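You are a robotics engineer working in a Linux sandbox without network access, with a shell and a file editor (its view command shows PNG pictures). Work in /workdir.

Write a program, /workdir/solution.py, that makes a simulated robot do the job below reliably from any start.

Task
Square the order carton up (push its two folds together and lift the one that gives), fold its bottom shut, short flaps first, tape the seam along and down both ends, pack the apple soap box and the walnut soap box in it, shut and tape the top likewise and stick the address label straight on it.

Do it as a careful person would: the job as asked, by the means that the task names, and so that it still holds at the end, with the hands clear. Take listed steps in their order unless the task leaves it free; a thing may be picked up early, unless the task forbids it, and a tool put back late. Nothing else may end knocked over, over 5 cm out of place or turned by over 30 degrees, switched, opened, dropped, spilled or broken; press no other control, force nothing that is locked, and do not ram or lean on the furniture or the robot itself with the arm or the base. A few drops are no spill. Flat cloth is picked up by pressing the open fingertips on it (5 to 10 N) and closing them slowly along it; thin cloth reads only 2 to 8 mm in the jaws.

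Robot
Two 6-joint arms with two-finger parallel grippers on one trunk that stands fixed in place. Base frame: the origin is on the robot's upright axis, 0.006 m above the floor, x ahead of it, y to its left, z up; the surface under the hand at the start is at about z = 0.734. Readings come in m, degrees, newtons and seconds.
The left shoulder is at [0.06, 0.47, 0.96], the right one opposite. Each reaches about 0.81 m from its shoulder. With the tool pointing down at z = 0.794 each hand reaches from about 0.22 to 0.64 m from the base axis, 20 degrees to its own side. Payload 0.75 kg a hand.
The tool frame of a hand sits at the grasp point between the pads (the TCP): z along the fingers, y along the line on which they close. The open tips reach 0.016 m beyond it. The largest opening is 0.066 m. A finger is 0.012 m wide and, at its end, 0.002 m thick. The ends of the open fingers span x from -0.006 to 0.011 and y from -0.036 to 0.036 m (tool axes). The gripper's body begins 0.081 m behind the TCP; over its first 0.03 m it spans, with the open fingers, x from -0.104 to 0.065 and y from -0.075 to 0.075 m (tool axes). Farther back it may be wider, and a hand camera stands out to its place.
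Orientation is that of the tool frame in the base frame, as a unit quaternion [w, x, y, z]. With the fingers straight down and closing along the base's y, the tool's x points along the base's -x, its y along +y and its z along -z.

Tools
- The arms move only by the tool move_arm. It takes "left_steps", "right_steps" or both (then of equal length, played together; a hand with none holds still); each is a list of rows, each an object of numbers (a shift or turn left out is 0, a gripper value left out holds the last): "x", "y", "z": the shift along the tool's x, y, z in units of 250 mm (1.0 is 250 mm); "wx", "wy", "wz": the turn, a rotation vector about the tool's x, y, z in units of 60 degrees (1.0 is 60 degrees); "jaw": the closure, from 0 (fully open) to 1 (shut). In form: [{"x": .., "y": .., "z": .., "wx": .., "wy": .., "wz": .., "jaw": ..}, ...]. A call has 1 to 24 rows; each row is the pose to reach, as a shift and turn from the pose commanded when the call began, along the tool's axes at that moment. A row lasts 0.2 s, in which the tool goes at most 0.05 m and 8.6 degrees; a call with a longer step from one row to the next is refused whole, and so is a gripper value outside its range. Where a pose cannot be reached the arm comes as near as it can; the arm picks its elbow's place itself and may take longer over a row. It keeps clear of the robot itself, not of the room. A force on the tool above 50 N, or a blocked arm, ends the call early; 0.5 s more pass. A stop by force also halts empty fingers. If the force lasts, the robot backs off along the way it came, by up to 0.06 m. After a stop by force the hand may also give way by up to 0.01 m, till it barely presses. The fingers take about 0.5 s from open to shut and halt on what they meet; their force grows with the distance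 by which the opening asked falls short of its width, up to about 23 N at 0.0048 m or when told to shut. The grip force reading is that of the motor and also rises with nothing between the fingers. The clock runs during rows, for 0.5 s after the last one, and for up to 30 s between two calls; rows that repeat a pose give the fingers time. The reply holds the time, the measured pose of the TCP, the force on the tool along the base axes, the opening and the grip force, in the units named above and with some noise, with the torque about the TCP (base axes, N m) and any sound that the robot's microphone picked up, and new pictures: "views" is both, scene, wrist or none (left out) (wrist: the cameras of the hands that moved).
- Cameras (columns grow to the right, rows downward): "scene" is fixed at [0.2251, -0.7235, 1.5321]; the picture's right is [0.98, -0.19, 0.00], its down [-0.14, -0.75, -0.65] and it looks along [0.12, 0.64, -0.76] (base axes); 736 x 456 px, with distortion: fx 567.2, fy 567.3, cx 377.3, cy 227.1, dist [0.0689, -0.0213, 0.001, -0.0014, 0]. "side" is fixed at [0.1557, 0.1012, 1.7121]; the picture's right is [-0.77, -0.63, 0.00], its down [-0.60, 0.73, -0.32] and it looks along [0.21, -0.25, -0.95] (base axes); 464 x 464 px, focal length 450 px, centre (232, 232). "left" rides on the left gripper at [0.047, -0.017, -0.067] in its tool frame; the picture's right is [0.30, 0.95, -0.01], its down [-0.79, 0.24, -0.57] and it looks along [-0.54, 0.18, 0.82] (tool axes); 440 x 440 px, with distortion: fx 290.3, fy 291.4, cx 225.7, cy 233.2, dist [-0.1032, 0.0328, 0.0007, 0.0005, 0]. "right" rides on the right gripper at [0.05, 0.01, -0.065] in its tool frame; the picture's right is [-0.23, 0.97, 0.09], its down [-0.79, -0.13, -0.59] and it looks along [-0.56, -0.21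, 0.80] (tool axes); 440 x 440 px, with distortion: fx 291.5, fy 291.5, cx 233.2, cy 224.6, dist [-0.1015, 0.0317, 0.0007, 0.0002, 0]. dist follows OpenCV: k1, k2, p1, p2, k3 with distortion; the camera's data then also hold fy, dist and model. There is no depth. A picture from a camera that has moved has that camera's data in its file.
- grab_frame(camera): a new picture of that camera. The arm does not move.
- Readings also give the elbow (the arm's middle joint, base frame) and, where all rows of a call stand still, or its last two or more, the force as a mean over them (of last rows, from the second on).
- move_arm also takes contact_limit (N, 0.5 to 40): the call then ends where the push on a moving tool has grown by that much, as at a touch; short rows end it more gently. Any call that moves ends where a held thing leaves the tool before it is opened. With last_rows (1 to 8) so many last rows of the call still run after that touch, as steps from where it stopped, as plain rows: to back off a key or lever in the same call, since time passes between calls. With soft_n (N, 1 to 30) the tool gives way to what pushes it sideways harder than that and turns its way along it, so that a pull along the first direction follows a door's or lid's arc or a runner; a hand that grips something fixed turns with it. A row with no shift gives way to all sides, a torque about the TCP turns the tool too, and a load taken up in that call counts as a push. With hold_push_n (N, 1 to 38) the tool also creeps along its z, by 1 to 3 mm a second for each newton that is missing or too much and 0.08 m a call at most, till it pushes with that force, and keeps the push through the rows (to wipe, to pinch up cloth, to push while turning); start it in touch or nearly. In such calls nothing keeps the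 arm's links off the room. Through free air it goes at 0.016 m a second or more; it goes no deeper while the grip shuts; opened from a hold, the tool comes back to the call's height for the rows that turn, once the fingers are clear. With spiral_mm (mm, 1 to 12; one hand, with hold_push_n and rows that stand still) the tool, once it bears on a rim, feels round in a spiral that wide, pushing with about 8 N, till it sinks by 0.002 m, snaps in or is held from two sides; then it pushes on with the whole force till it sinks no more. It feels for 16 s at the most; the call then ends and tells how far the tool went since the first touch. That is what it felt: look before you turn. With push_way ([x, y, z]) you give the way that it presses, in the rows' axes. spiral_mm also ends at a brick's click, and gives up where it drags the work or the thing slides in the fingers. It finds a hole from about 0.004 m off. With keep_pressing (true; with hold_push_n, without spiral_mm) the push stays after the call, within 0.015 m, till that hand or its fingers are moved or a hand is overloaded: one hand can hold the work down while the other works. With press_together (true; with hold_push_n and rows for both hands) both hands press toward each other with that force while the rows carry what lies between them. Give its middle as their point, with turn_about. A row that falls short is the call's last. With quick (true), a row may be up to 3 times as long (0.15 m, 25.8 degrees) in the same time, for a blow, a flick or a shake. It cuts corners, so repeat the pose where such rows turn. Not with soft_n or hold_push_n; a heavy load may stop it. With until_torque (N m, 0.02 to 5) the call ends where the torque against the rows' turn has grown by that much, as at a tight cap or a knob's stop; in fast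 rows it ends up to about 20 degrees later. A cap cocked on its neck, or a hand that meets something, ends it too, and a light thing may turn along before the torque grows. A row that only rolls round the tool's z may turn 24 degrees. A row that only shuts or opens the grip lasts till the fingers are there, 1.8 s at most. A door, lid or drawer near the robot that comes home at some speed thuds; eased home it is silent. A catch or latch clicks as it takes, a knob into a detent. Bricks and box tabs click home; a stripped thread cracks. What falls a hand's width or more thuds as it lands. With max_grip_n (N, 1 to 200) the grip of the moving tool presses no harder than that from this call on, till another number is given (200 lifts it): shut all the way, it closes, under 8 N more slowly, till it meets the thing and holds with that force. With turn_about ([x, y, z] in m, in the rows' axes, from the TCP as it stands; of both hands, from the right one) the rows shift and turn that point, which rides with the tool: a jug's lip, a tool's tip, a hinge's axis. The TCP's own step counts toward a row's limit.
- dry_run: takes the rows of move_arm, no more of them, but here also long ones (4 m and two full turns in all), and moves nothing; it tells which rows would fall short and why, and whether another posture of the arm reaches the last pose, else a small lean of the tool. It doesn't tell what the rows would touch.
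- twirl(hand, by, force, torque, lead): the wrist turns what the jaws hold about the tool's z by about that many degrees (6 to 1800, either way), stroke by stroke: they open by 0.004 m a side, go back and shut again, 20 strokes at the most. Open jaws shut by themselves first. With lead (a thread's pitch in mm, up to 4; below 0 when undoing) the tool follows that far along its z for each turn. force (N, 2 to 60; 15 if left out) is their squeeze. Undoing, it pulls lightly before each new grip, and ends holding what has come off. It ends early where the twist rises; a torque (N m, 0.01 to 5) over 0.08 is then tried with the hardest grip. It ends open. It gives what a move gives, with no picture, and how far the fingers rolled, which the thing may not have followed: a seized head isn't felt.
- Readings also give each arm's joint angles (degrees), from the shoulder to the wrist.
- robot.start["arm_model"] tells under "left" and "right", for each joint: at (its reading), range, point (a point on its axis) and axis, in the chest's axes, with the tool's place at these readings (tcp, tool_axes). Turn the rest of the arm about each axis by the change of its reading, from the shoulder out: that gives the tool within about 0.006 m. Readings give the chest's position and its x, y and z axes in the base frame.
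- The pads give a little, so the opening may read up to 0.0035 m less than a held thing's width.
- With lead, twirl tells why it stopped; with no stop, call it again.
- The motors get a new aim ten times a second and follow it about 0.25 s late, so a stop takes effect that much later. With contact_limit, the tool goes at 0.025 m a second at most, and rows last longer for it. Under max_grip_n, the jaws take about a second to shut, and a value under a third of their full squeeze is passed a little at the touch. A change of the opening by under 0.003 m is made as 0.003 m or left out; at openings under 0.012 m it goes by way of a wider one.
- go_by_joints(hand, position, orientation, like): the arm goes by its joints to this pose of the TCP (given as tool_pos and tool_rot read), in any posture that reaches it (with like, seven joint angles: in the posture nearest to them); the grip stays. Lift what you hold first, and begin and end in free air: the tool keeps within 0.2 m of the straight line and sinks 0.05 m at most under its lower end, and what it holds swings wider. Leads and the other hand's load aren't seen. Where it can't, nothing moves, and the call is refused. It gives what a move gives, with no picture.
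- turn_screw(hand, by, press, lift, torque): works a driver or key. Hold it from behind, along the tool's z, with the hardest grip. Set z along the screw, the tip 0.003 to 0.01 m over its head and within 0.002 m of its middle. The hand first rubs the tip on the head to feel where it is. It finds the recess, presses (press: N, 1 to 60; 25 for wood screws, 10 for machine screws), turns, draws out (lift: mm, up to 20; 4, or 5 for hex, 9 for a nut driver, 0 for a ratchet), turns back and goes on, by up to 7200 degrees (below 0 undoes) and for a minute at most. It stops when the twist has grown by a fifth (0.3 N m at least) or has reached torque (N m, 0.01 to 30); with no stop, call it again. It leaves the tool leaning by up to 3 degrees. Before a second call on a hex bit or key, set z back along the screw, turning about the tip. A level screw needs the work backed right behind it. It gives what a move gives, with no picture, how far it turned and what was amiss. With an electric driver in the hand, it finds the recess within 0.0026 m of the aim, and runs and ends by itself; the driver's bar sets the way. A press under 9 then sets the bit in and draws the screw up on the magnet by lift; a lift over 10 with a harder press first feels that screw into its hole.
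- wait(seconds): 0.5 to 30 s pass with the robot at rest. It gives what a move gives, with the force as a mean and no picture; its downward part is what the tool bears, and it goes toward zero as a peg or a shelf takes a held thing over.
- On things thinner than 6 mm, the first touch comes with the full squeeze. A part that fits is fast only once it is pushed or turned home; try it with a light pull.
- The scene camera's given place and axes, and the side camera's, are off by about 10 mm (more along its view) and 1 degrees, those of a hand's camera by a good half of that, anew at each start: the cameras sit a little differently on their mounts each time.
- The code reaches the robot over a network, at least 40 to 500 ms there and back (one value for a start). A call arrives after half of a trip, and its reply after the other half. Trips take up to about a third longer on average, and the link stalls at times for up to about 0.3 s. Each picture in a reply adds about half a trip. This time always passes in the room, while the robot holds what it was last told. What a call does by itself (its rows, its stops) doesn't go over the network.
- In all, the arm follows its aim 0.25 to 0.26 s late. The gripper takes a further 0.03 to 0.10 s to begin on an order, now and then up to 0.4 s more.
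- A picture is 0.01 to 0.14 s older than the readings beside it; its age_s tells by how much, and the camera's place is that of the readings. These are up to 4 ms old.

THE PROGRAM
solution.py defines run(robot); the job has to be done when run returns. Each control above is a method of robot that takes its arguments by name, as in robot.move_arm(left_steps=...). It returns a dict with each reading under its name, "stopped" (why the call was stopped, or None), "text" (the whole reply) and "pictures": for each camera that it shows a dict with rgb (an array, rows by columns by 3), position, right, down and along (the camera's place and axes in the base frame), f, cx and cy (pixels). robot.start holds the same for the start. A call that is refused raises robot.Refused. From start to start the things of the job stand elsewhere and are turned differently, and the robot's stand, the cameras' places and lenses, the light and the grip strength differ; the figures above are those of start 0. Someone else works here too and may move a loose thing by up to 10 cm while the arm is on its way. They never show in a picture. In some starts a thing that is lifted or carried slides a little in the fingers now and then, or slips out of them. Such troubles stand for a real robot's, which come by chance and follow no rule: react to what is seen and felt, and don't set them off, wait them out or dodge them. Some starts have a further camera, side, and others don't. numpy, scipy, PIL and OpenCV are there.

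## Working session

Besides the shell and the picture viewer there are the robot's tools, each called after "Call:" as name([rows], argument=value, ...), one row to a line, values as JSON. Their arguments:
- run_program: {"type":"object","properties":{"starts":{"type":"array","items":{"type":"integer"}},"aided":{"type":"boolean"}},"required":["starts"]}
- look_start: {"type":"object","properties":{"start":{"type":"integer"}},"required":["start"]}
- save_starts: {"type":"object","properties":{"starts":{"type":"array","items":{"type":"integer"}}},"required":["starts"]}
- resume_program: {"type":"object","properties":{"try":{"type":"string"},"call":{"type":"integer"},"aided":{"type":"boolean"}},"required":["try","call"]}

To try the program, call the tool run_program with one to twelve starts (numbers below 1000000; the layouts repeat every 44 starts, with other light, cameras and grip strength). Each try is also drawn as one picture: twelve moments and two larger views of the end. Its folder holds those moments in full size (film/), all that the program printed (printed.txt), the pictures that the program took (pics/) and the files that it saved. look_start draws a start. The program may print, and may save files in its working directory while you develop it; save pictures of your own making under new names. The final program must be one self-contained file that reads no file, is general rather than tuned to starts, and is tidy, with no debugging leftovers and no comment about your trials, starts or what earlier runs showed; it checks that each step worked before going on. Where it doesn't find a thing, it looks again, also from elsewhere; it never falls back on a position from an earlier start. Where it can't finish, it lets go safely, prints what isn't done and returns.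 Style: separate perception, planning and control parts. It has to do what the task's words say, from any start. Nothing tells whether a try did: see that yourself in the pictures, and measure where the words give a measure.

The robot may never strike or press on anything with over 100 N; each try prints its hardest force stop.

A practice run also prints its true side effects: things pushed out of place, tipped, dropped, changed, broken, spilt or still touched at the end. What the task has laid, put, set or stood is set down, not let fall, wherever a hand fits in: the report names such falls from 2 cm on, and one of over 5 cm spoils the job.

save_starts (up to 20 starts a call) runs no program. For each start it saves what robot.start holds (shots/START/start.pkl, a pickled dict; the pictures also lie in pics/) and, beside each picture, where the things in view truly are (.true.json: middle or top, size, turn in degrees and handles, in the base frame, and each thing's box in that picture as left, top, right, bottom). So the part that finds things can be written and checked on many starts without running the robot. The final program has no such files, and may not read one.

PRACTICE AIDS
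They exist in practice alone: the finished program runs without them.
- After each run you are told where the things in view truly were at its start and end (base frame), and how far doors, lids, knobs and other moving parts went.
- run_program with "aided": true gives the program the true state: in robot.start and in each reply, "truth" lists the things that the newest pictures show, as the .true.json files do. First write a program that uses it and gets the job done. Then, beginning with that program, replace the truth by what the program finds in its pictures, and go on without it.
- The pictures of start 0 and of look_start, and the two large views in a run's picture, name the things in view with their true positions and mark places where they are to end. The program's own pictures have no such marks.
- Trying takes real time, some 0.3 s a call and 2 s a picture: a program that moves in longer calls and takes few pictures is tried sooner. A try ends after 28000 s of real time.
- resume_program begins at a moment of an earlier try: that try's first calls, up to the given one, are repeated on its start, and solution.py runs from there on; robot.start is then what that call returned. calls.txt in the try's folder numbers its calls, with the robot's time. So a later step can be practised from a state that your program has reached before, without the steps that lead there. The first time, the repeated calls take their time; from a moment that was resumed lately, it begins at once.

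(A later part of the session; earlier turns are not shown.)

```bash
cd /workdir && grep -E "see (carton|gun|feeder|leaflet|walnut|apple)" runs/099_start104/dbg.txt | sed 's/{.*}//' | cut -c1-200 | head -32; echo; grep -E "see (carton|gun|feeder|leaflet|walnut)" runs/099_start89/dbg.txt | sed 's/{.*}//' | cut -c1-130 | head -50; python - <<'EOF'
import cv2,numpy as np
a=cv2.imread('/workdir/runs/099_start104/d217_carton.jpg'); b=cv2.imread('/workdir/runs/099_start89/d408_apple.jpg')
cv2.imwrite('/workdir/pics/m.png',np.vstack([a,b[:,500:]]))
EOF
```

```text
47 103s   see carton  agr [(0.51, 167), (0.86, 249), (0.87, 194), (0.81, 280), (0.88, 100), (0.82, 177), (0.91, 193), (0.86, 218), (0.95, 81), (0.85, 88), (0.59, 132), (0.68, 219), (0.84, 125), (0.84,
61 141s   see leaflet  agr [(0.12, 120), (0.69, 120), (0.0, 0), (0.0, 0), (0.92, 31)] res 0.63
61 141s   see feeder  agr [(0.15, 183), (0.73, 167), (0.46, 121), (0.74, 83), (0.0, 0)] res 0.80 err [-4. -1.  2.] -0.6
61 141s   see gun  agr [(0.11, 180), (0.78, 118), (0.0, 0), (0.0, 0), (0.68, 154)] res 0.87 err [-9.  2.  1.] -1.2
61 141s   see apple  agr [(0.01, 96), (0.84, 62), (0.75, 62), (0.91, 67), (0.0, 0)] res 0.59 err [-2.  2.  1.] -0.3
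61 141s   see walnut  agr [(0.0, 0), (0.73, 62), (0.0, 0), (0.78, 62), (0.0, 0)] res 0.73 err [-3.  1.  1.] -0.6
73 173s   see leaflet  agr [(0.12, 120), (0.68, 120), (0.0, 0), (0.0, 0), (0.94, 31), (0.0, 0), (0.89, 9), (0.93, 30)] res 0.60
77 184s   see apple  agr [(0.04, 84), (0.0, 0), (0.51, 53)] res 0.50 err [-1.  5.  1.] -0.3
77 184s   see apple  agr [(0.26, 9), (0.0, 0), (0.4, 37)] res 0.00 err [ 15. 130.   1.] 53.4
81 188s   see apple  agr [(0.93, 52), (0.01, 96), (0.93, 62)] res 0.63 err [-2.  4.  1.] -0.5
90 202s   see apple  agr [(0.09, 87), (0.63, 39), (0.66, 52)] res 0.54 err [0. 4. 1.] -0.0
90 202s   see apple  agr [(0.72, 92), (0.0, 51), (0.2, 40)] res 0.36 err [-60.  28.   1.] -0.5
94 205s   see apple  agr [(0.91, 52), (0.06, 96), (0.79, 96)] res 0.69 err [0. 3. 1.] -0.4
98 210s   see walnut  agr [(0.0, 0), (0.0, 0), (0.37, 52)] res 0.74 err [-2.  5.  1.] -0.9
98 210s   see walnut  agr [(0.0, 0), (0.0, 0), (0.37, 52)] res 0.74 err [-2.  5.  1.] -0.9
104 220s   see walnut  agr [(0.93, 52), (0.04, 96), (0.75, 62)] res 0.58 err [-4.  4.  1.] -0.6
118 244s   see walnut  agr [(0.07, 86), (0.65, 43), (0.43, 52)] res 0.49 err [-1.  2.  1.] -1.4
118 244s   see walnut  agr [(0.65, 84), (0.01, 52), (0.0, 20)] res 0.49 err [-65.  24.   1.] -0.5
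124 253s   see walnut  agr [(0.91, 52), (0.03, 96), (0.7, 87)] res 0.56 err [-0.  1.  1.] -1.1
130 262s   see gun  agr [(0.31, 108), (0.72, 94), (0.63, 95)] res 0.78 err [-14.   4.   1.] -0.7
141 275s   see gun  agr [(0.3, 103), (0.69, 91), (0.64, 95)] res 0.77 err [-15.   4.   1.] -0.5
149 286s   see carton  agr [(0.28, 140), (0.75, 205), (0.69, 35), (0.8, 46)] res 0.97 err [-8.  3.  1.] -0.4
171 329s   see carton  agr [(0.31, 239), (0.76, 170), (0.72, 40), (0.74, 54)] res 0.74 err [-8.  4.  1.] -0.2
178 348s   see carton  agr [(0.12, 85), (0.77, 211), (0.64, 34), (0.59, 34)] res 0.52 err [-7.  6.  1.] -0.3
192 372s   see carton  agr [(0.02, 137), (0.67, 213), (0.51, 39), (0.16, 28)] res 0.54 err [-2.  4.  0.] 1.2
192 372s   see carton  agr [(0.03, 136), (0.69, 212), (0.67, 34), (0.27, 29)] res 0.54 err [-4.  5.  0.] 0.2
198 392s   see carton  agr [(0.49, 235), (0.07, 312), (0.68, 132)] res 0.63 err [-6.  7.  0.] -0.6
202 401s   see carton  agr [(0.65, 233), (0.05, 340), (0.67, 134)] res 0.65 err [-4.  4.  0.] -0.2
206 420s   see carton  agr [(0.61, 258), (0.01, 349), (0.66, 137)] res 0.66 err [-5.  4.  0.] -0.3
217 446s   see carton  agr [(0.07, 274), (0.61, 232)] res 0.78 err [-2.  2.  0.] -0.1
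217 446s   see carton  agr [(0.02, 256), (0.73, 212)] res 0.78 err [-3.  5.  0.] -0.2
221 457s   see carton  agr [(0.63, 281), (0.01, 314), (0.63, 135)] res 0.67 err [-5.  5.  0.] -0.3

46 98s   see carton  agr [(0.82, 246), (0.84, 210), (0.87, 239), (0.84, 218), (0.86, 245), (0.88, 218), (0.82, 202), (0.85, 286), 
58 129s   see leaflet  agr [(0.56, 120), (0.36, 120), (0.0, 0), (0.0, 0), (0.0, 5)] res 0.61
58 129s   see feeder  agr [(0.76, 172), (0.76, 135), (0.67, 31), (0.68, 100), (0.0, 0)] res 0.94 err [-4.  2.  5.] 0.0
58 129s   see gun  agr [(0.65, 68), (0.79, 157), (0.0, 0), (0.0, 0), (0.73, 157)] res 1.00 err [-3.  2.  5.] 1.0
58 129s   see walnut  agr [(0.64, 96), (0.62, 96), (0.51, 90), (0.71, 89), (0.0, 0)] res 0.76 err [-5.  1.  5.] -0.5
70 160s   see leaflet  agr [(0.45, 120), (0.46, 120), (0.0, 0), (0.0, 0), (0.17, 4), (0.0, 0), (0.1, 18), (0.0, 2)] res 0.60
80 182s   see leaflet  agr [(0.55, 120), (0.45, 120), (0.0, 0), (0.0, 0), (0.0, 5), (0.0, 0), (0.0, 17), (0.0, 2), (0.0, 0), (0.0,
84 210s   see walnut  agr [(0.56, 82), (0.52, 8), (0.33, 65)] res 0.51 err [-2.  0.  3.] -0.4
84 210s   see walnut  agr [(0.56, 82), (0.52, 8), (0.31, 65)] res 0.51 err [-2.  0.  3.] -0.6
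88 215s   see walnut  agr [(0.92, 52), (0.64, 96), (0.72, 96)] res 0.78 err [-3.  1.  3.] -0.3
103 235s   see walnut  agr [(0.57, 83), (0.45, 16), (0.39, 64)] res 0.42 err [-3. -1.  3.] -0.1
130 273s   see carton  agr [(0.72, 117), (0.8, 192), (0.86, 36), (0.87, 45)] res 0.99 err [-4.  2.  3.] -0.1
153 318s   see carton  agr [(0.73, 199), (0.73, 144), (0.54, 36), (0.54, 51)] res 0.65 err [-3.  1.  3.] -0.2
159 336s   see carton  agr [(0.71, 123), (0.78, 179), (0.74, 19), (0.62, 32)] res 0.64 err [-2.  2.  3.] 0.1
171 358s   see carton  agr [(0.65, 146), (0.66, 188), (0.53, 34), (0.43, 25)] res 0.61 err [-1.  1.  1.] 0.6
178 372s   see carton  agr [(0.67, 274), (0.63, 136), (0.62, 95), (0.49, 92)] res 0.64 err [-2.  2.  1.] 0.3
199 400s   see carton  agr [(0.64, 300), (0.62, 100), (0.48, 97), (0.21, 81)] res 0.73 err [-2.  2.  1.] -0.6
205 409s   see carton  agr [(0.64, 292), (0.58, 132), (0.51, 151), (0.47, 131)] res 0.68 err [-1.  0.  1.] -0.0
222 434s   see carton  agr [(0.66, 280), (0.6, 119), (0.58, 151), (0.41, 149)] res 0.77 err [-2.  2.  1.] 0.2
228 446s   see carton  agr [(0.71, 278), (0.68, 147), (0.58, 117), (0.67, 35)] res 0.79 err [-3.  2.  1.] 0.3
247 470s   see carton  agr [(0.6, 258), (0.71, 116), (0.56, 116), (0.66, 51)] res 0.70 err [-2.  1.  1.] -1.0
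253 477s   see carton  agr [(0.65, 277), (0.7, 171), (0.46, 34), (0.51, 125)] res 0.73 err [-3.  2.  1.] -0.6
273 502s   see carton  agr [(0.65, 298), (0.76, 120), (0.29, 42), (0.45, 86)] res 0.67 err [-2.  2.  1.] 0.6
279 514s   see gun  agr [(0.67, 51), (0.67, 96), (0.48, 114)] res 1.00 err [-1. -1.  3.] 2.4
301 551s   see carton  agr [(0.67, 275), (0.84, 141), (0.49, 207)] res 0.73 err [-1.  2.  1.] 0.3
309 560s   see carton  agr [(0.67, 267), (0.8, 121), (0.23, 69)] res 0.78 err [-1.  1.  1.] 0.5
345 645s   see gun  agr [(0.71, 67), (0.8, 155)] res 1.00 err [-4.  2.  3.] 0.7
359 680s   see carton  agr [(0.7, 242), (0.69, 95), (0.39, 95), (0.46, 61)] res 0.69 err [-4.  1.  1.] 0.3
376 704s   see carton  agr [(0.56, 208), (0.73, 86), (0.33, 83), (0.35, 62)] res 0.66 err [-3.  4.  1.] -0.3
383 724s   see carton  agr [(0.66, 122), (0.7, 164), (0.64, 37), (0.48, 19)] res 0.59 err [-1.  1.  1.] 0.3
398 756s   see carton  agr [(0.75, 113), (0.5, 203), (0.51, 59), (0.09, 49)] res 0.50 err [-2.  1.  2.] 0.5
427 788s   see carton  agr [(0.68, 332), (0.52, 209)] res 0.70 err [-2. -2.  2.] -0.2
429 788s   see feeder  agr [(0.78, 172), (0.78, 134)] res 0.92 err [-5.  0.  2.] -0.1
433 794s   see walnut  agr [(0.7, 96), (0.65, 87)] res 0.57 err [-4.  2.  3.] 0.3
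435 794s   see gun  agr [(0.71, 67), (0.8, 155)] res 1.00
476 834s   see carton  agr [(0.67, 330), (0.49, 210)] res 0.69 err [-3. -3.  2.] 0.2
478 834s   see feeder  agr [(0.77, 172), (0.76, 133)] res 0.92 err [-5.  0.  2.] -0.1
482 841s   see walnut  agr [(0.65, 96), (0.61, 87)] res 0.56 err [-4.  2.  3.] 0.3
484 841s   see gun  agr [(0.72, 67), (0.8, 155)] res 1.00
529 883s   see carton  agr [(0.66, 328), (0.53, 209)] res 0.70 err [-3. -1.  2.] 1.1
531 883s   see feeder  agr [(0.77, 172), (0.76, 133)] res 0.91 err [-5.  0.  2.] -0.1
535 889s   see walnut  agr [(0.74, 96), (0.67, 96)] res 0.60 err [-4.  1.  3.] -0.2
537 889s   see gun  agr [(0.71, 67), (0.8, 155)] res 1.00
564 913s   see carton  agr [(0.69, 332), (0.5, 211)] res 0.68 err [-2. -2.  2.] 0.8
566 913s   see feeder  agr [(0.76, 172), (0.77, 133)] res 0.92 err [-5.  0.  2.] -0.1
570 920s   see walnut  agr [(0.69, 96), (0.61, 66)] res 0.53 err [-4.  2.  3.] 0.1
572 920s   see gun  agr [(0.73, 67), (0.81, 155)] res 1.00
599 943s   see carton  agr [(0.67, 332), (0.51, 210)] res 0.69 err [-1. -3.  2.] -0.3
601 943s   see feeder  agr [(0.78, 172), (0.77, 133)] res 0.92 err [-5.  0.  2.] -0.1
605 949s   see walnut  agr [(0.7, 96), (0.65, 96)] res 0.61 err [-4.  0.  3.] -0.0
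```

View /workdir/pics/m.png

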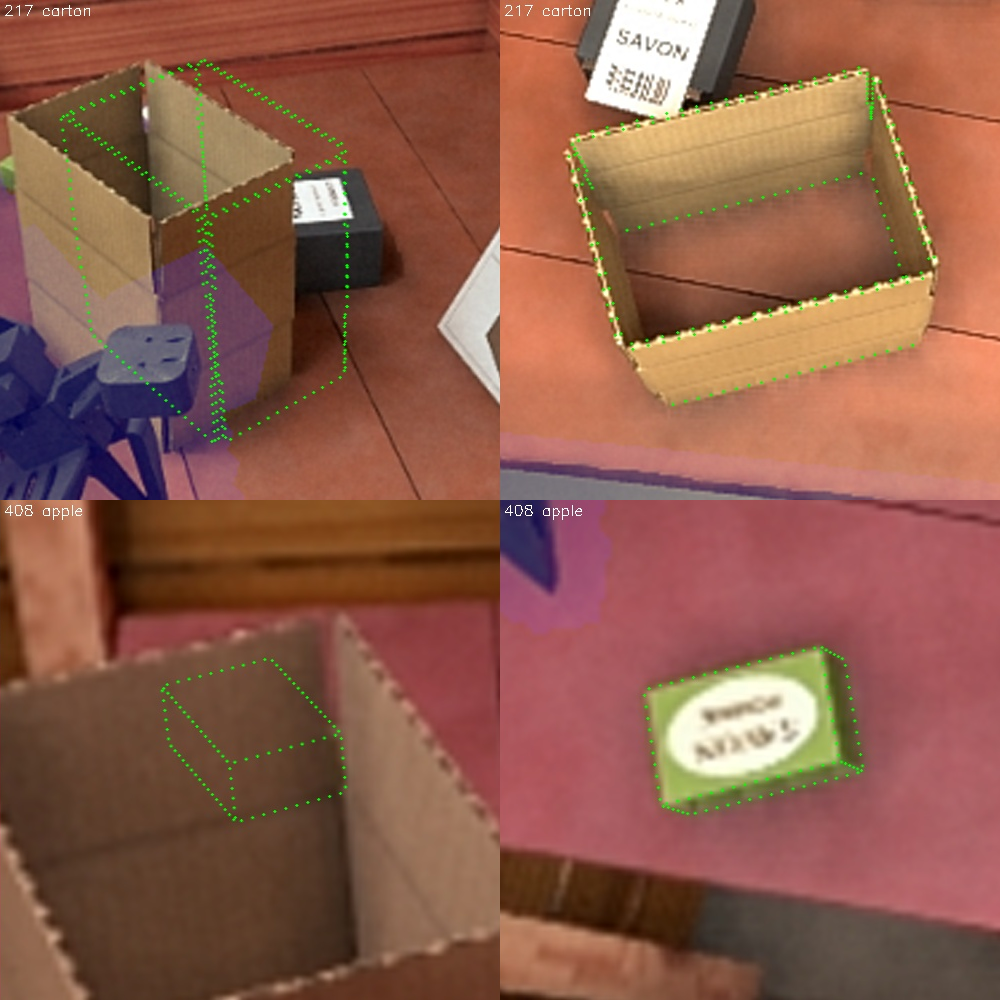

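```bash
cd /workdir && sed -n '/    def true_poses/,$p' src/50_perception.py; cat dev/calt.py; grep -E "gun|walnut|TROUBLE|WHY|=====|plan|astray" runs/099_start99/dbg.txt | cut -c1-250 | head -52
```

```text
    def true_poses(self, views):
        poses = np.array([view.given @ self.mounts[view.name] for view in views])
        for hand, arm in self.arms.items():
            own = [k for k, view in enumerate(views) if view.name == hand]
            if own:
                q = np.array([views[k].joints[hand] for k in own])
                poses[own] = arm.forward(q) @ inverse(Arm(hand).forward(q)) @ poses[own]
        return poses

    def prepare(self, view, margin=0.008):
        """Put a view's camera where it truly is, and leave the robot out of its picture."""
        view.T = self.true_poses([view])[0]
        hulls = [STAND.grown(margin - 0.004).corners()]
        for hand, arm in self.arms.items():
            q, gap = view.joints[hand], view.gaps[hand]
            own = hand == view.name
            hulls.append(apply(arm.forward(q), finger_wedges(gap)) if own else arm.boxes(q, gap).grown(margin).corners())
        view.cover(np.concatenate(hulls))
        return view

    def improve(self, things, views, reaches, steady=0.15):
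        """Fit the errors, the table's height and the places of the things to the views, all together."""
        count = len(self.x)

        def moved(x):
            steps = x[count + 1:].reshape(-1, 3) * (0.03, 0.03, 5)
            return [thing.changed(x=thing.x + dx, y=thing.y + dy, yaw=thing.yaw + turn, table=things[0].table + 0.03 * x[count])
                    for thing, (dx, dy, turn) in zip(things, steps)]

        def arrange(x):
            self.adopt(x[:count])
            now = moved(x)
            return Outline.joined([thing.outline() for thing in now]), sum((thing.solids() for thing in now), Boxes()), self.true_poses(views)

        return moved(settle(arrange, np.r_[self.x, np.zeros(1 + 3 * len(things))], views, reaches, steady))

    def begin(self, carton, views, mounts):
        """A first calibration, on the flat carton. Gives where that lies."""
        self.seats = {hand: seat_of(mounts[hand], [view for view in views if view.name == hand]) for hand in HANDS}
        self.adopt(0 * self.x)
        for margin, span in ((0.025, 11), (0.015, 7), (0.01, 3)):
            carton = self.rough(carton, [self.prepare(view, margin) for view in views], span)
        return self.improve([carton], [self.prepare(view) for view in views], (4, 3, 2, 1.5, 1, 1))[0]

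    def rough(self, carton, views, span):
        """Fit each view's camera to the flat carton on its own, and the errors to those poses."""
        poses = [pose_over(carton, view, span if view.name in HANDS else 3) for view in views]
        weights = np.array([np.clip(evidence(carton, [view]) / 30, 0, 1) for view in views])
        marks = carton.outline().points[::40]

        def sights(cameras):
            return (marks - cameras[:, None, :3, 3]) @ cameras[:, :3, :3]

        wanted = sights(np.array(poses))

        def misfit(x):
            self.adopt(x[4:])
            cameras = pose(x[:3] * 0.02) @ about(carton.place, UP, x[3] * 2) @ self.true_poses(views)
            off = (sights(cameras) - wanted).reshape(len(views), -1) / (0.004 * np.sqrt(len(marks)))
            size = (off * off).sum(1, keepdims=True) + 1e-9
            return np.r_[x, (2 * weights[:, None] * off * np.sqrt(6 * np.log1p(size / 6) / size)).ravel()]

        x = least_squares(misfit, np.zeros(4 + len(self.x))).x
        self.adopt(x[4:])
        place = carton.place - x[:3] * 0.02
        return carton.changed(x=place[0], y=place[1], table=place[2], yaw=carton.yaw - x[3] * 2)


FINGER_EDGES = Outline.joined([Outline.line(*np.multiply(ends, (1, side, 1)) / 1000, count, (-UP, -UP)) for side in (1, -1) for *ends, count in (
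    ((-13.6, 35.9, -15.6), (-2.3, 32.8, 16), 14), ((-2.3, 32.8, 16), (8, 32.9, 16.3), 6), ((7.4, 34.7, 16.2), (12.2, 45.4, -8.1), 14))])


def seat_of(mount, views):
    """How a hand's camera is off its stated mount. The open fingers tell, which alone stand still in its pictures."""
    view = View("", dict(views[0].picture, rgb=np.mean([view.picture["rgb"] for view in views], 0)), None, None)
    view.T = mount
    shifts = np.array(list(product(spread(0.014, 0.002), spread(0.014, 0.002), spread(0.021, 0.003))))
    seen = apply(inverse(mount), FINGER_EDGES.points) - shifts[:, None]
    start = pose(shifts[view.support(view.pixels(seen), view.normals(FINGER_EDGES)[1], 7)[0].sum(1).argmax()])
    settle(lambda x: (FINGER_EDGES, HAND_BOXES[:1], [mount @ start @ untwist(x * 0.008)]), np.zeros(6), [view], (6, 4, 3, 2, 1.3, 1), 0.01)
    return inverse(mount) @ view.T


def pose_over(thing, view, span):
    """Find a camera's pose from a thing in its picture, though it may be turned by so many degrees."""
    outline, solids = thing.outline(), thing.solids()
    shown = outline[view.sees(outline, solids)][::3]
    turns = np.stack(np.meshgrid(spread(span, 1), spread(span, 1), spread(span, 2.5)), -1).reshape(-1, 3)
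    turns = Rotation.from_rotvec(np.radians(turns)).as_matrix()
    support, clear = view.support(view.pixels((shown.points - view.eye) @ view.T[:3, :3] @ turns), view.normals(shown)[1], 7)
    start = view.T @ pose(R=turns[(support - CHANCE * clear).sum(1).argmax()])
    settle(lambda x: (outline, solids, [start @ untwist(x * np.repeat([0.006, 0.03], 3))]), np.zeros(6), [view], (6, 4, 3, 2, 1.3, 1))
    return view.T
# offline calibration test: python calt.py RUN...
from lib import *
from multiprocessing import Pool
LL=pickle.load(open('/workdir/dev/layouts.pkl','rb'))
np.set_printoptions(precision=1,suppress=True,linewidth=220)
def sets(r):
    E=[e for e in readlog(r) if 'cam' in e and 'unexplored' in e['things']]; n=len(E[0]['cams'])-2+14
    while len(E)>=n and [e['cam'] for e in E[n-14:n]]==['left']*7+['right']*7: yield E[:n]; E=E[n:]
def one(r):
    s=int(r.split('start')[1]); o=[]
    for E in sets(r):
        t0=time.time(); cal=Calibration(E[0]['cams']); V=[cal.prepare(logview(e),.025) for e in E]; fx=V[:-14]
        M={e['cam']:inverse(pose(e['read'][e['cam']+'_tool_pos'],Rotation.from_quat(np.roll(e['read'][e['cam']+'_tool_rot'],-1)).as_matrix()))@v.given for e,v in zip(E,V) if e['cam'] in HANDS}
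        thing,half,turns,step=SEARCHES['carton']
        finds=[refine(V[0].things['carton'],fx[:1])]+[locate(turned(thing,*turns),[v],half,step,5) for v in fx]
        c0=max(finds,key=lambda f:max(evidence(f,[v]) for v in fx)*resemblance(f,fx))
        c=cal.begin(c0,V,M); tr=np.array(LL[s]['carton']) if s<40 else np.array(LL[s%44]['carton'])
        o.append(f"{r} first {(c0.place-tr[[0,1,3]])*1e3} -> {(c.place-tr[[0,1,3]])*1e3} agr {' '.join('%d'%(100*agreement(c,[v])[0]) for v in V)} |x| {np.linalg.norm(cal.x):.1f} {time.time()-t0:.0f}s")
        if os.environ.get('PIC'): grid([over(v,c,size=380) for v in V],4); break
    return '\n'.join(o)
if __name__=='__main__':
    for o in Pool(2).imap(one,sys.argv[1:]): print(o)
0 0s ===== 0 find the things
55 114s   see gun {'x': 0.404, 'y': -0.407, 'yaw': -21.1, 'table': 0.739} agr [(0.69, 55), (0.57, 172), (0.0, 0), (0.0, 0), (0.59, 180)] res 0.30 err [-0.  1.  3.] 2.9
55 114s   see walnut {'x': 0.363, 'y': 0.156, 'yaw': -86.2, 'table': 0.739} agr [(0.57, 96), (0.54, 93), (0.82, 52), (0.74, 62), (0.0, 0)] res 0.82 err [3. 3. 3.] -0.2
65 142s   see gun {'x': 0.403, 'y': -0.408, 'yaw': -21.1, 'table': 0.739} agr [(0.65, 54), (0.55, 172), (0.0, 0), (0.0, 0), (0.57, 180), (0.0, 0), (0.0, 0), (0.57, 144)] res 0.28 err [-1.  0.  3.] 2.9
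76 168s   see gun {'x': 0.403, 'y': -0.408, 'yaw': -21.1, 'table': 0.739} agr [(0.63, 53), (0.54, 172), (0.0, 0), (0.0, 0), (0.57, 179), (0.0, 0), (0.0, 0), (0.58, 146), (0.0, 0), (0.0, 0), (0.49, 135)] res 0.28 err [-1. -0.  3.] 2.9
76 168s TROUBLE Trouble('not to be found: gun') ['survey']
132 300s   see gun {'x': 0.403, 'y': -0.407, 'yaw': -21.0, 'table': 0.739} agr [(0.65, 54), (0.54, 172), (0.0, 0), (0.0, 0), (0.59, 166)] res 0.26 err [-1.  1.  3.] 3.0
132 300s   see walnut {'x': 0.361, 'y': 0.156, 'yaw': -86.5, 'table': 0.739} agr [(0.66, 96), (0.59, 94), (0.7, 62), (0.69, 62), (0.0, 0)] res 0.85 err [1. 3. 3.] -0.5
142 328s   see gun {'x': 0.403, 'y': -0.407, 'yaw': -21.1, 'table': 0.739} agr [(0.64, 53), (0.54, 172), (0.0, 0), (0.0, 0), (0.6, 165), (0.0, 0), (0.0, 0), (0.6, 180)] res 0.34 err [-1.  1.  3.] 2.9
142 328s ===== 1 make room
142 328s plan [np.float64(2.567907998210038), np.float64(3.663212553852839)] [0.365 0.014] -84.398
142 328s move the walnut {'hand': 'left', 'side': -1, 'lean': 0, 'height': 0.09, 'tilt': 0, 'turn': 0, 'along': 0} 3.793
146 339s   see walnut {'x': 0.367, 'y': 0.158, 'yaw': -92.6, 'table': 0.737} agr [(0.6, 72), (0.39, 24), (0.03, 52)] res 0.41 err [-24. -35.   1.] -6.6
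146 339s   see walnut {'x': 0.364, 'y': 0.153, 'yaw': -86.5, 'table': 0.737} agr [(0.57, 80), (0.41, 25), (0.01, 62)] res 0.38 err [-27. -40.   1.] -0.5
150 345s   see walnut {'x': 0.392, 'y': 0.195, 'yaw': -86.6, 'table': 0.737} agr [(0.86, 52), (0.69, 96), (0.57, 89)] res 0.78 err [1. 2. 1.] -0.6
150 345s WHY move the walnut [('l finger-feeder p0', 1)]
150 345s TROUBLE Trouble('no way to move the walnut') ['make_room', 'tidy', 'shift', 'reach', 'choose', 'choose']
161 352s   see gun {'x': 0.404, 'y': -0.402, 'yaw': -25.7, 'table': 0.737} agr [(0.76, 62), (0.59, 172)] res 0.55 err [-0.  6.  1.] -1.7
165 352s   see walnut {'x': 0.392, 'y': 0.195, 'yaw': -86.3, 'table': 0.737} agr [(0.72, 96), (0.54, 96)] res 0.73 err [1. 2. 1.] -0.3
165 352s move the gun {'hand': 'right', 'side': -1, 'lean': 0, 'tilt': 0, 'height': 0.002} 0.439
169 359s   see gun {'x': 0.405, 'y': -0.407, 'yaw': -22.4, 'table': 0.737} agr [(0.36, 35), (0.68, 85), (0.54, 108)] res 0.91 err [1. 1. 1.] 1.6
169 359s move the gun {'hand': 'right', 'side': -1, 'lean': 0, 'tilt': 0, 'height': 0.002} 0.218
173 360s   see gun {'x': 0.406, 'y': -0.404, 'yaw': -23.3, 'table': 0.737} agr [(0.48, 29), (0.6, 98), (0.56, 88)] res 0.83 err [2. 4. 1.] 0.7
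182 372s   see gun {'x': 0.443, 'y': -0.486, 'yaw': -27.8, 'table': 0.737} agr [(0.0, 0), (0.59, 88), (0.45, 92)] res 0.93 err [2. 4. 1.] -0.8
182 372s astray ['walnut']
184 379s plan [np.float64(2.804804016708628), np.float64(3.6401219693151297)] [0.367 0.015] -84.244
184 379s astray ['walnut']
184 379s ===== 2 square the carton up
213 439s ===== 3 stand it bottom up
234 481s ===== 4 fold the bottom's short flaps
261 518s ===== 5 shut and tape the bottom
327 614s take the gun {'lean': 42, 'turn': 0} 0.367
331 618s   see gun {'x': 0.44, 'y': -0.486, 'yaw': -26.7, 'table': 0.737} agr [(0.0, 0), (0.77, 84), (0.73, 102)] res 0.92 err [-1.  4.  1.] 0.3
396 739s   see gun {'x': 0.453, 'y': -0.493, 'yaw': -32.1, 'table': 0.737, 'cost': 0.0} agr [(0.0, 0), (0.59, 147)] res 1.00 err [2. 7. 1.] -2.1
404 760s ===== 6 turn the carton over
468 878s ===== 7 pack the apple soap box
507 942s ===== 8 pack the walnut soap box
507 942s WHY take the walnut [('l finger-feeder p0', 1), ('l d405-carton p0', 1)]
507 942s TROUBLE Trouble('no way to take the walnut') ['pack', 'take', 'reach', 'choose', 'choose']
519 952s   see gun {'x': 0.452, 'y': -0.493, 'yaw': -31.7, 'table': 0.737, 'cost': 0.0} agr [(0.0, 0), (0.59, 149)] res 1.00 err [1. 7. 1.] -1.7
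524 962s   see walnut {'x': 0.389, 'y': 0.194, 'yaw': -85.9, 'table': 0.737} agr [(0.03, 50), (0.57, 96)] res 0.46 err [-2.  1.  1.] 0.1
524 962s   see walnut {'x': 0.389, 'y': 0.194, 'yaw': -85.9, 'table': 0.737} agr [(0.03, 50), (0.57, 96)] res 0.46 err [-2.  1.  1.] 0.1
528 964s   see walnut {'x': 0.392, 'y': 0.196, 'yaw': -86.1, 'table': 0.737} agr [(0.79, 52), (0.0, 96), (0.53, 96)] res 0.46 err [1. 3. 1.] -0.1
532 967s   see walnut {'x': 0.393, 'y': 0.196, 'yaw': -86.6, 'table': 0.737} agr [(0.83, 52), (0.0, 96), (0.52, 96)] res 0.41 err [2. 3. 1.] -0.6
536 971s   see walnut {'x': 0.392, 'y': 0.196, 'yaw': -86.1, 'table': 0.737} agr [(0.75, 52), (0.0, 96), (0.54, 96)] res 0.44 err [1. 3. 1.] -0.1
540 974s TROUBLE Trouble('the walnut is not to be seen') ['recover', 'track']
552 984s   see gun {'x': 0.452, 'y': -0.494, 'yaw': -32.1, 'table': 0.737, 'cost': 0.0} agr [(0.0, 0), (0.65, 149)] res 1.00 err [1. 6. 1.] -2.1
556 990s   see walnut {'x': 0.393, 'y': 0.195, 'yaw': -98.2, 'table': 0.737} agr [(0.19, 74), (0.44, 80)] res 0.33 err [2. 2. 1.] -12.2
556 990s   see walnut {'x': 0.384, 'y': 0.189, 'yaw': -13.1, 'table': 0.737} agr [(0.15, 80), (0.33, 67)] res 0.25 err [-7. -4.  1.] 72.9
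560 993s   see walnut {'x': 0.392, 'y': 0.195, 'yaw': -86.3, 'table': 0.737} agr [(0.76, 52), (0.0, 96), (0.6, 96)] res 0.48 err [1. 2. 1.] -0.3
564 996s   see walnut {'x': 0.392, 'y': 0.196, 'yaw': -86.3, 'table': 0.737} agr [(0.75, 52), (0.01, 96), (0.57, 96)] res 0.44 err [1. 3. 1.] -0.3
568 998s   see walnut {'x': 0.392, 'y': 0.195, 'yaw': -86.3, 'table': 0.737} agr [(0.77, 52), (0.01, 96), (0.59, 96)] res 0.45 err [1. 2. 1.] -0.3
```

```bash
cd /workdir && cat src/68_places.py; sed -n 135,213p src/40_things.py; python - <<'EOF'
import cv2,numpy as np
a=cv2.imread('/workdir/runs/099_start99/d055_gun.jpg')
cv2.imwrite('/workdir/pics/m.png',np.hstack([a[:,:1000],a[:,2000:]])[:420])
EOF
```

```text
# ======================================================================================
# Planning: where things are to be
# ======================================================================================

LOOSE = ("gun", *Soap.tints)
WORK_AREA = Boxes.spanning((0.2, 0.54, -0.27, 0.15, 0, 0.19), (0.2, 0.48, -0.38, 0.23, 0, 0.04))


def room_from(thing, zones):
    return min(thing.solids().clearance(zone, 0.07).min() for zone in zones)


def squaring_places(planner, carton):
    """Places for the flat carton, the most promising first."""
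    needs = Boxes.spanning((-0.2, -0.11, -0.08, 0.03, 0, 0.1), (0.26, 0.35, -0.04, 0.04, 0, 0.15), (-0.13, 0.26, -0.13, 0.13, 0, 0.15))
    goals = [carton.changed(x=x, y=y, yaw=yaw) for x, y, yaw in product(np.arange(0.3, 0.5, 0.02), np.arange(-0.26, 0.05, 0.02), (-87, -78))]
    T, furniture = np.array([goal.T for goal in goals]), planner.furniture(["carton"])
    costs = sum(weight * (0.02 - needs[k:k + 1].at(T).clearance(furniture, 0.02)) for k, weight in enumerate((15, 40, 60)))
    costs += 25 * np.maximum(np.linalg.norm((T @ [-LENGTH / 2, 0, 0, 1])[:, :2] - Arm("left").shoulder[:2], axis=1) - 0.6, 0)
    costs += [3 * apart(goal, carton) + 200 * max(0.07 - planner.on_table(goal.walls()[:, :3, 3]), 0) for goal in goals]
    return [carton] + [goals[k] for k in np.argsort(costs)[:50]]


def can_stand_up(planner, carton, shift=0.0):
    """Can the carton be stood up when it lies squared, and so much farther to the left?"""
    lying = carton.moved(-shift * carton.T[:3, 0]).changed(corner=carton.corner if carton.corner > 60 else 85)
    goals = [Carton(lying.x, lying.y + far, lying.yaw + 180 + turn, lying.table) for far, turn in ((0, 0), (0.04, 5))]
    return bool(planner.best_on("carton", lying, goal=goals, **STANDING_UP))


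def shoving_plan(planner, carton):
    """A motion that brings the lying carton to where it can be stood up, if there is one."""
    for far in sorted(np.arange(-0.07, 0.22, 0.02), key=abs):
        if all(can_stand_up(planner, carton, far + off) for off in (-0.01, 0.01)):
            hand, spot = "right" if far > 0 else "left", (np.sign(far) * (LENGTH / 2 + 0.008), 0, 0.04)
            motion = planner.best_on("carton", carton, hand=[hand], spot=[spot], way=[-far * carton.T[:3, 0]], gap=[OPEN], **SHOVING)
            if motion:
                return motion
    return None


def nudging_plan(planner, feeder):
    """Where the feeder leaves no room for packing: a motion that pushes it back a little by its corner."""
    corner = (0.051, -0.041, 0.028)
    if room_from(Carton(0.32, -0.04, 95, feeder.table), [feeder.solids()]) < 0.008:
        way = 0.032 * level(feeder.place - apply(feeder.T, corner))
        return planner.best_on("feeder", feeder, hand=HANDS, spot=[corner], way=[way], gap=[0.022], **SHOVING)
    return None


def squaring_plan(planner, carton):
    """The motions that slide the flat carton to a good place, if need be, and square it up there. Where one slide
    doesn't do, it is just a slide toward such a place."""
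    def slide(goal):
        return planner.best_on("carton", carton, goal=[goal], **SLIDING_FLAT)

    def afterward(goal):
        """The cost of standing the carton up, which squaring will have drawn some centimetres to the right."""
        return next((cost for cost, shifts in ((0, (-0.06, -0.025)), (0.8, (-0.01, 0.01)), (1.5, (0.04, 0.06)), (3, (-0.07, -0.05)))
                     if all(can_stand_up(planner, goal, shift) for shift in shifts)), 6)

    plans, good = {}, []
    for goal in squaring_places(planner, carton):
        motions = [planner.best_on("carton", goal.moved(off * Y), **SQUARING) for off in (-0.004, 0.012)]
        if all(motions) and goal is not carton:
            good.append(goal)
            motions.insert(0, slide(goal))
        if all(motions):
            plans[motions[-2].cost + motions[-1].cost + 1.6 * (goal is not carton) + afterward(goal.moved(0 * X, -3))] = motions
        if len(good) == 16 or min(plans, default=np.inf) < (6.4, 8, 8, 11)[min(len(good), 3)]:
            break
    if plans:
        return plans[min(plans)]
    for part, goal in product((0.5, 0.25), good[:4]):
        motion = slide(carton.moved(part * (goal.place - carton.place), part * (goal.yaw - carton.yaw)))
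        if motion:
            return [motion]
    raise Trouble("no place to square the carton up")


def well_placed(planner, name, thing, zones, margin):
    """Is a loose thing clear of the zones and the work area, and can it be taken from there when it is needed?"""
    area = WORK_AREA.at(pose([thing.table * UP]))
    taking = dict(TAKING_GUN, lean=[42]) if name == "gun" else TAKING_SOAP
    return room_from(thing, (area, *zones)) > margin and bool(planner.keeping_clear(area[:1]).best_on(name, thing, margin, **taking))


def free_places(planner, name):
    """Places on the table for a loose thing, the nearest first."""
    thing, furniture = planner.things[name], planner.furniture([name])
    if name == "gun":
        places = [thing.moved(by, turn) for *by, turn in product(spread(0.12, 0.02), np.arange(-0.16, 0.03, 0.02), spread(30, 15))]
    else:
        places = [thing.changed(x=x, y=y, yaw=thing.yaw + turn)
                  for x, y, turn in product(np.arange(0.28, 0.58, 0.04), np.arange(0.07, 0.4, 0.04), spread(90, 45))]
    for place in sorted(places, key=partial(apart, thing)):
        if room_from(place, [furniture]) > 0.025 and planner.on_table(apply(place.T, place.hold)) > 0.055:
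            yield place.changed(cost=2 * apart(thing, place))


def close_to(thing):
    places = [thing.moved(by, turn) for *by, turn in product(spread(0.015, 0.015), spread(0.015, 0.015), spread(10, 10))]
    return [place.changed(cost=30 * apart(thing, place)) for place in places]


def moving_plan(planner, name, goals):
    """A motion that brings a loose thing to one of the goals, if there is one. The tape gun stays on the table."""
    thing, goals, skill = planner.things[name], list(goals), MOVING_GUN if name == "gun" else MOVING_SOAP
    for hand in skill["hand"]:
        grasps = planner.feasible(planner.options(name, thing, **dict(skill, hand=[hand], goal=[thing])), (name, *HANDS))
        for grasp in sorted(grasps, key=lambda grasp: grasp.cost)[:6]:
            choices = dict(only(grasp.choice), goal=goals, height=skill["height"] + [0.045, 0.09] * (name != "gun"))
            motion = planner.best_on(name, thing, make=moving, **choices)
            if motion:
                return motion
    return None


def tidying_plans(planner, zones):
    """Gives names of loose things that are not well placed, with motions, or None, that would help: first those that
    bring them to a good place, then those that bring or drag them to where the left hand has room to take them."""
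    def in_the_open(soap):
        return planner.on_table(soap.place) > 0.05 and planner.best_on(name, soap, 0.012, goal=[soap], **MOVING_SOAP_PLAINLY)

    astray = [name for name, thing in planner.things.items() if name in LOOSE and not well_placed(planner, name, thing, zones, 0.01)]
    soaps = {name: planner.things[name] for name in astray if name != "gun"}
    for name in sorted(astray, key=lambda name: -planner.things[name].y):
        good = (place for place in free_places(planner, name) if well_placed(planner, name, place, zones, 0.024))
        yield name, moving_plan(planner, name, islice(good, 0, 48, 3))
    for name, soap in soaps.items():
        nearer = (place for place in free_places(planner, name) if (place.place - soap.place) @ heading(140) > 0.05)
        yield name, moving_plan(planner, name, islice(filter(in_the_open, nearer), 16))
    for (name, soap), far in product(soaps.items(), (0.03, 0.06, 0.1, 0.15)):
        goals = list(filter(in_the_open, (soap.moved(far * heading(way)) for way in range(0, 360, 20))))
        yield name, planner.best_on(name, soap, goal=goals, **DRAGGING)


def flipped(carton):
    return Carton(carton.x, carton.y, carton.yaw, carton.table).changed(below=90.0, corner=180 - carton.corner)


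def flipping_in_place(carton, **how):
    return handling(carton, goal=flipped(carton), **how)


class Station:
    """A place for the carton at which certain motions can be done. It lies round about x, y and the seam's azimuth."""

    def __init__(self, x, y, azimuth, *skills):
        self.usual, self.skills = np.array([x, y, azimuth]), skills

    def cost(self, planner, carton, skills=None):
        planner, total = planner.given(carton=carton), 0.0
        for skill in skills or self.skills:
            name = "feeder" if skill is TAKING_LABEL else "carton"
            motion = planner.best_on(name, planner.things[name], **skill)
            if not motion:
                return np.inf
            total += motion.cost
        return total

    def find(self, planner, carton, after, way):
        """The best place to which the carton can be brought this way, or else one part of the way to it; after is its
        shape from then on."""
        offsets = np.array(list(product(spread(0.1, 0.025), spread(0.1, 0.025), spread(16, 8))))
        now, furniture = np.r_[carton.middle[:2, 3], azimuth(seam_of(carton)[1])], planner.furniture(["carton"])

        def goal(k, part=1.0):
            return after.changed(**dict(zip(("x", "y", "yaw"), now + part * (self.usual + offsets[k] - now))))

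        @lru_cache(None)
        def roughly(k):
            there = goal(k)
            room, inside = there.solids().clearance(furniture, 0.05), planner.on_table(there.walls()[:, :3, 3])
            cost = np.linalg.norm(offsets[k] / (0.06, 0.04, 14)) + 30 * (0.05 - room) + 60 * max(0.025 - inside, 0)
            return np.inf if room < 0.012 or inside < -0.025 else cost

        @lru_cache(None)
        def closely(k):
            cost = roughly(k) + (roughly(k) < np.inf and 0.5 * self.cost(planner, goal(k)))
            os.environ.get("WHY") and D("  station", goal(k).place[:2], goal(k).yaw, cost, WHYST(self, planner, carton, goal(k), way))  #D
            return cost

        for part in (1.0, 0.6, 0.3, 0.0):
            places = (k for k in sorted(range(len(offsets)), key=roughly) if closely(k) < np.inf)
            costs = ((closely(k) + 0.5 * self.cost(planner, carton, [dict(way, goal=[goal(k, part)])]), k) for k in places)
            found = list(islice((entry for entry in costs if entry[0] < np.inf), 3))
            if found:
                return goal(min(found)[1], part)
        raise Trouble("no place to work on the carton")


FOLDING_STATION = Station(0.39, -0.05, 112, FOLDING[SHORT])
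TAPING_STATION = Station(0.42, -0.095, 138, dict(TAPING, held=[HeldGun(49)], first=[90], last=[28]), HOLDING_ASTRIDE, HOLDING_ASIDE)
SHUTTING_STATION = Station(*TAPING_STATION.usual, *TAPING_STATION.skills, *(FOLDING[flap,] for flap in LONG))
FLIPPING_STATION = Station(0.39, -0.055, 100, dict(LIFTING, make=flipping_in_place, turn=(180, -180)))
PACKING_STATION = Station(0.37, -0.02, 108, *(dict(PACKING, hand=["left"], slot=[slot]) for slot in (-1, 1)))
LABEL_STATION = Station(0.38, -0.13, 140, TAKING_LABEL, *(dict(LAYING_LABEL, grip=[label_grip(-50, roll)]) for roll in (1, -1)))
    def solids(self):
        return Boxes((self.T @ pose(self.size[2] / 2 * UP))[None], np.array([self.size]) / 2)

    def outline(self):
        box = self.solids()
        return Outline.box(box.half[0], 0.005).at(box.T[0])


class Feeder(Thing):
    """The label feeder; the label sticks out along its -y."""

    tint = (-0.16, 0.12), (-0.12, 0.16), (0, 9)
    top, label_front = 0.0755, -0.083
    local_solids = Boxes.spanning((-0.0595, 0.0595, -0.049, 0.058, 0, 0.073), (-0.038, 0.038, -0.083, -0.049, 0.0735, 0.075))
    local_outline = Outline.joined([Outline.box(local_solids.half[0], 0.007).at(local_solids.T[0]), Outline.polygon(
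        [(-0.038, -0.083, 0.0755), (0.038, -0.083, 0.0755), (0.038, 0.031, 0.0755), (-0.038, 0.031, 0.0755)], 0.006)])

    def patches(self):
        """On its grey top and the white label."""
        return apply(self.T, [(x, y, self.top) for x in spread(0.05, 0.025) for y in spread(0.04, 0.02)])


class Label(Thing):
    """The address label. table is the height of its middle; it slopes down along its y, and droops to one side."""

    tint = (-0.14, 0.1), (-0.15, 0.12), (4.9, 9)
    length, slope, droop = 0.114, 0.0, 0.0
    local_solids = Boxes.spanning((-0.038, 0.038, -0.057, 0.057, -0.001, -0.0002))
    local_outline = Outline.polygon([(-0.038, -0.057, 0), (0.038, -0.057, 0), (0.038, 0.057, 0), (-0.038, 0.057, 0)], 0.004)

    @property
    def T(self):
        return super().T @ pose(R=rotation(X, -self.slope) @ rotation(Y, self.droop))


class Leaflet(Thing):
    """The instruction sheet, which leans back along its y."""

    tint = (-0.12, 0.1), (-0.15, 0.12), (4.9, 9)
    sheet = pose((0, -0.0965, 0), spin(0, np.radians(62.5)))
    local_solids = Boxes.spanning((-0.21, 0.21, 0, 0.297, -0.004, 0)).at(sheet)
    local_outline = Outline.polygon([(-0.21, 0, 0), (0.21, 0, 0), (0.21, 0.297, 0), (-0.21, 0.297, 0)], 0.012).at(sheet)


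class Gun(Thing):
    """The tape gun, lying on its side plate. Its x runs from the handle's end to the roller."""

    tint = (-3, -0.7), (-0.9, 0.3), (0, 9)
    roll, roller = np.array([(0.0393, 0.0104, 0.029), (0.141, -0.049, 0.029)])
    hold, drag = (-0.05, -0.0173, 0.018), 3.0
    breadth, gap, squeeze, weight = 0.022, 0.05, 200, 3.5
    handle = Boxes.spanning((-0.152, -0.022, -0.0285, -0.0061, 0.015, 0.041))
    local_solids = (Boxes(pose(roll - 0.003 * UP, spin(2, np.radians([0, 60, 120]))), np.array([(0.047, 0.027, 0.025)] * 3))
                    + handle + Boxes.spanning((0.11, 0.152, -0.06, -0.022, 0, 0.053)))
    local_outline = Outline.joined([Outline.circle(roll + 0.0235 * UP, 0.0535, 40), Outline.circle(roll + 0.0245 * UP, 0.0371, 36),
                                    Outline.circle(roll + 0.028 * UP, 0.0138, 10), Outline.circle(roller + 0.027 * UP, 0.0125, 10),
                                    Outline.box(handle.half[0], 0.006).at(handle.T[0])])

    def patches(self):
        """On the red handle and the red hub."""
        return Outline.joined([Outline.line((-0.145, -0.0175, 0.035), (-0.05, -0.0175, 0.035), 8),
                               Outline.circle(self.roll + 0.025 * UP, 0.022, 8)]).at(self.T).points


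class HeldGun(Gun):
    """The tape gun in the hand. The tool holds its handle at x and aside, y above the side plate, leaning back by yaw."""

    tool, aside = np.eye(4), -0.0173

    def __init__(self, yaw):
        self.x, self.y, self.yaw = -0.038, 0.029, yaw

    @property
    def grip(self):
        return pose((self.x, self.aside, self.y), axes(leaning(-X, self.yaw), -Y))

    @property
    def T(self):
        return self.tool @ inverse(self.grip)
```

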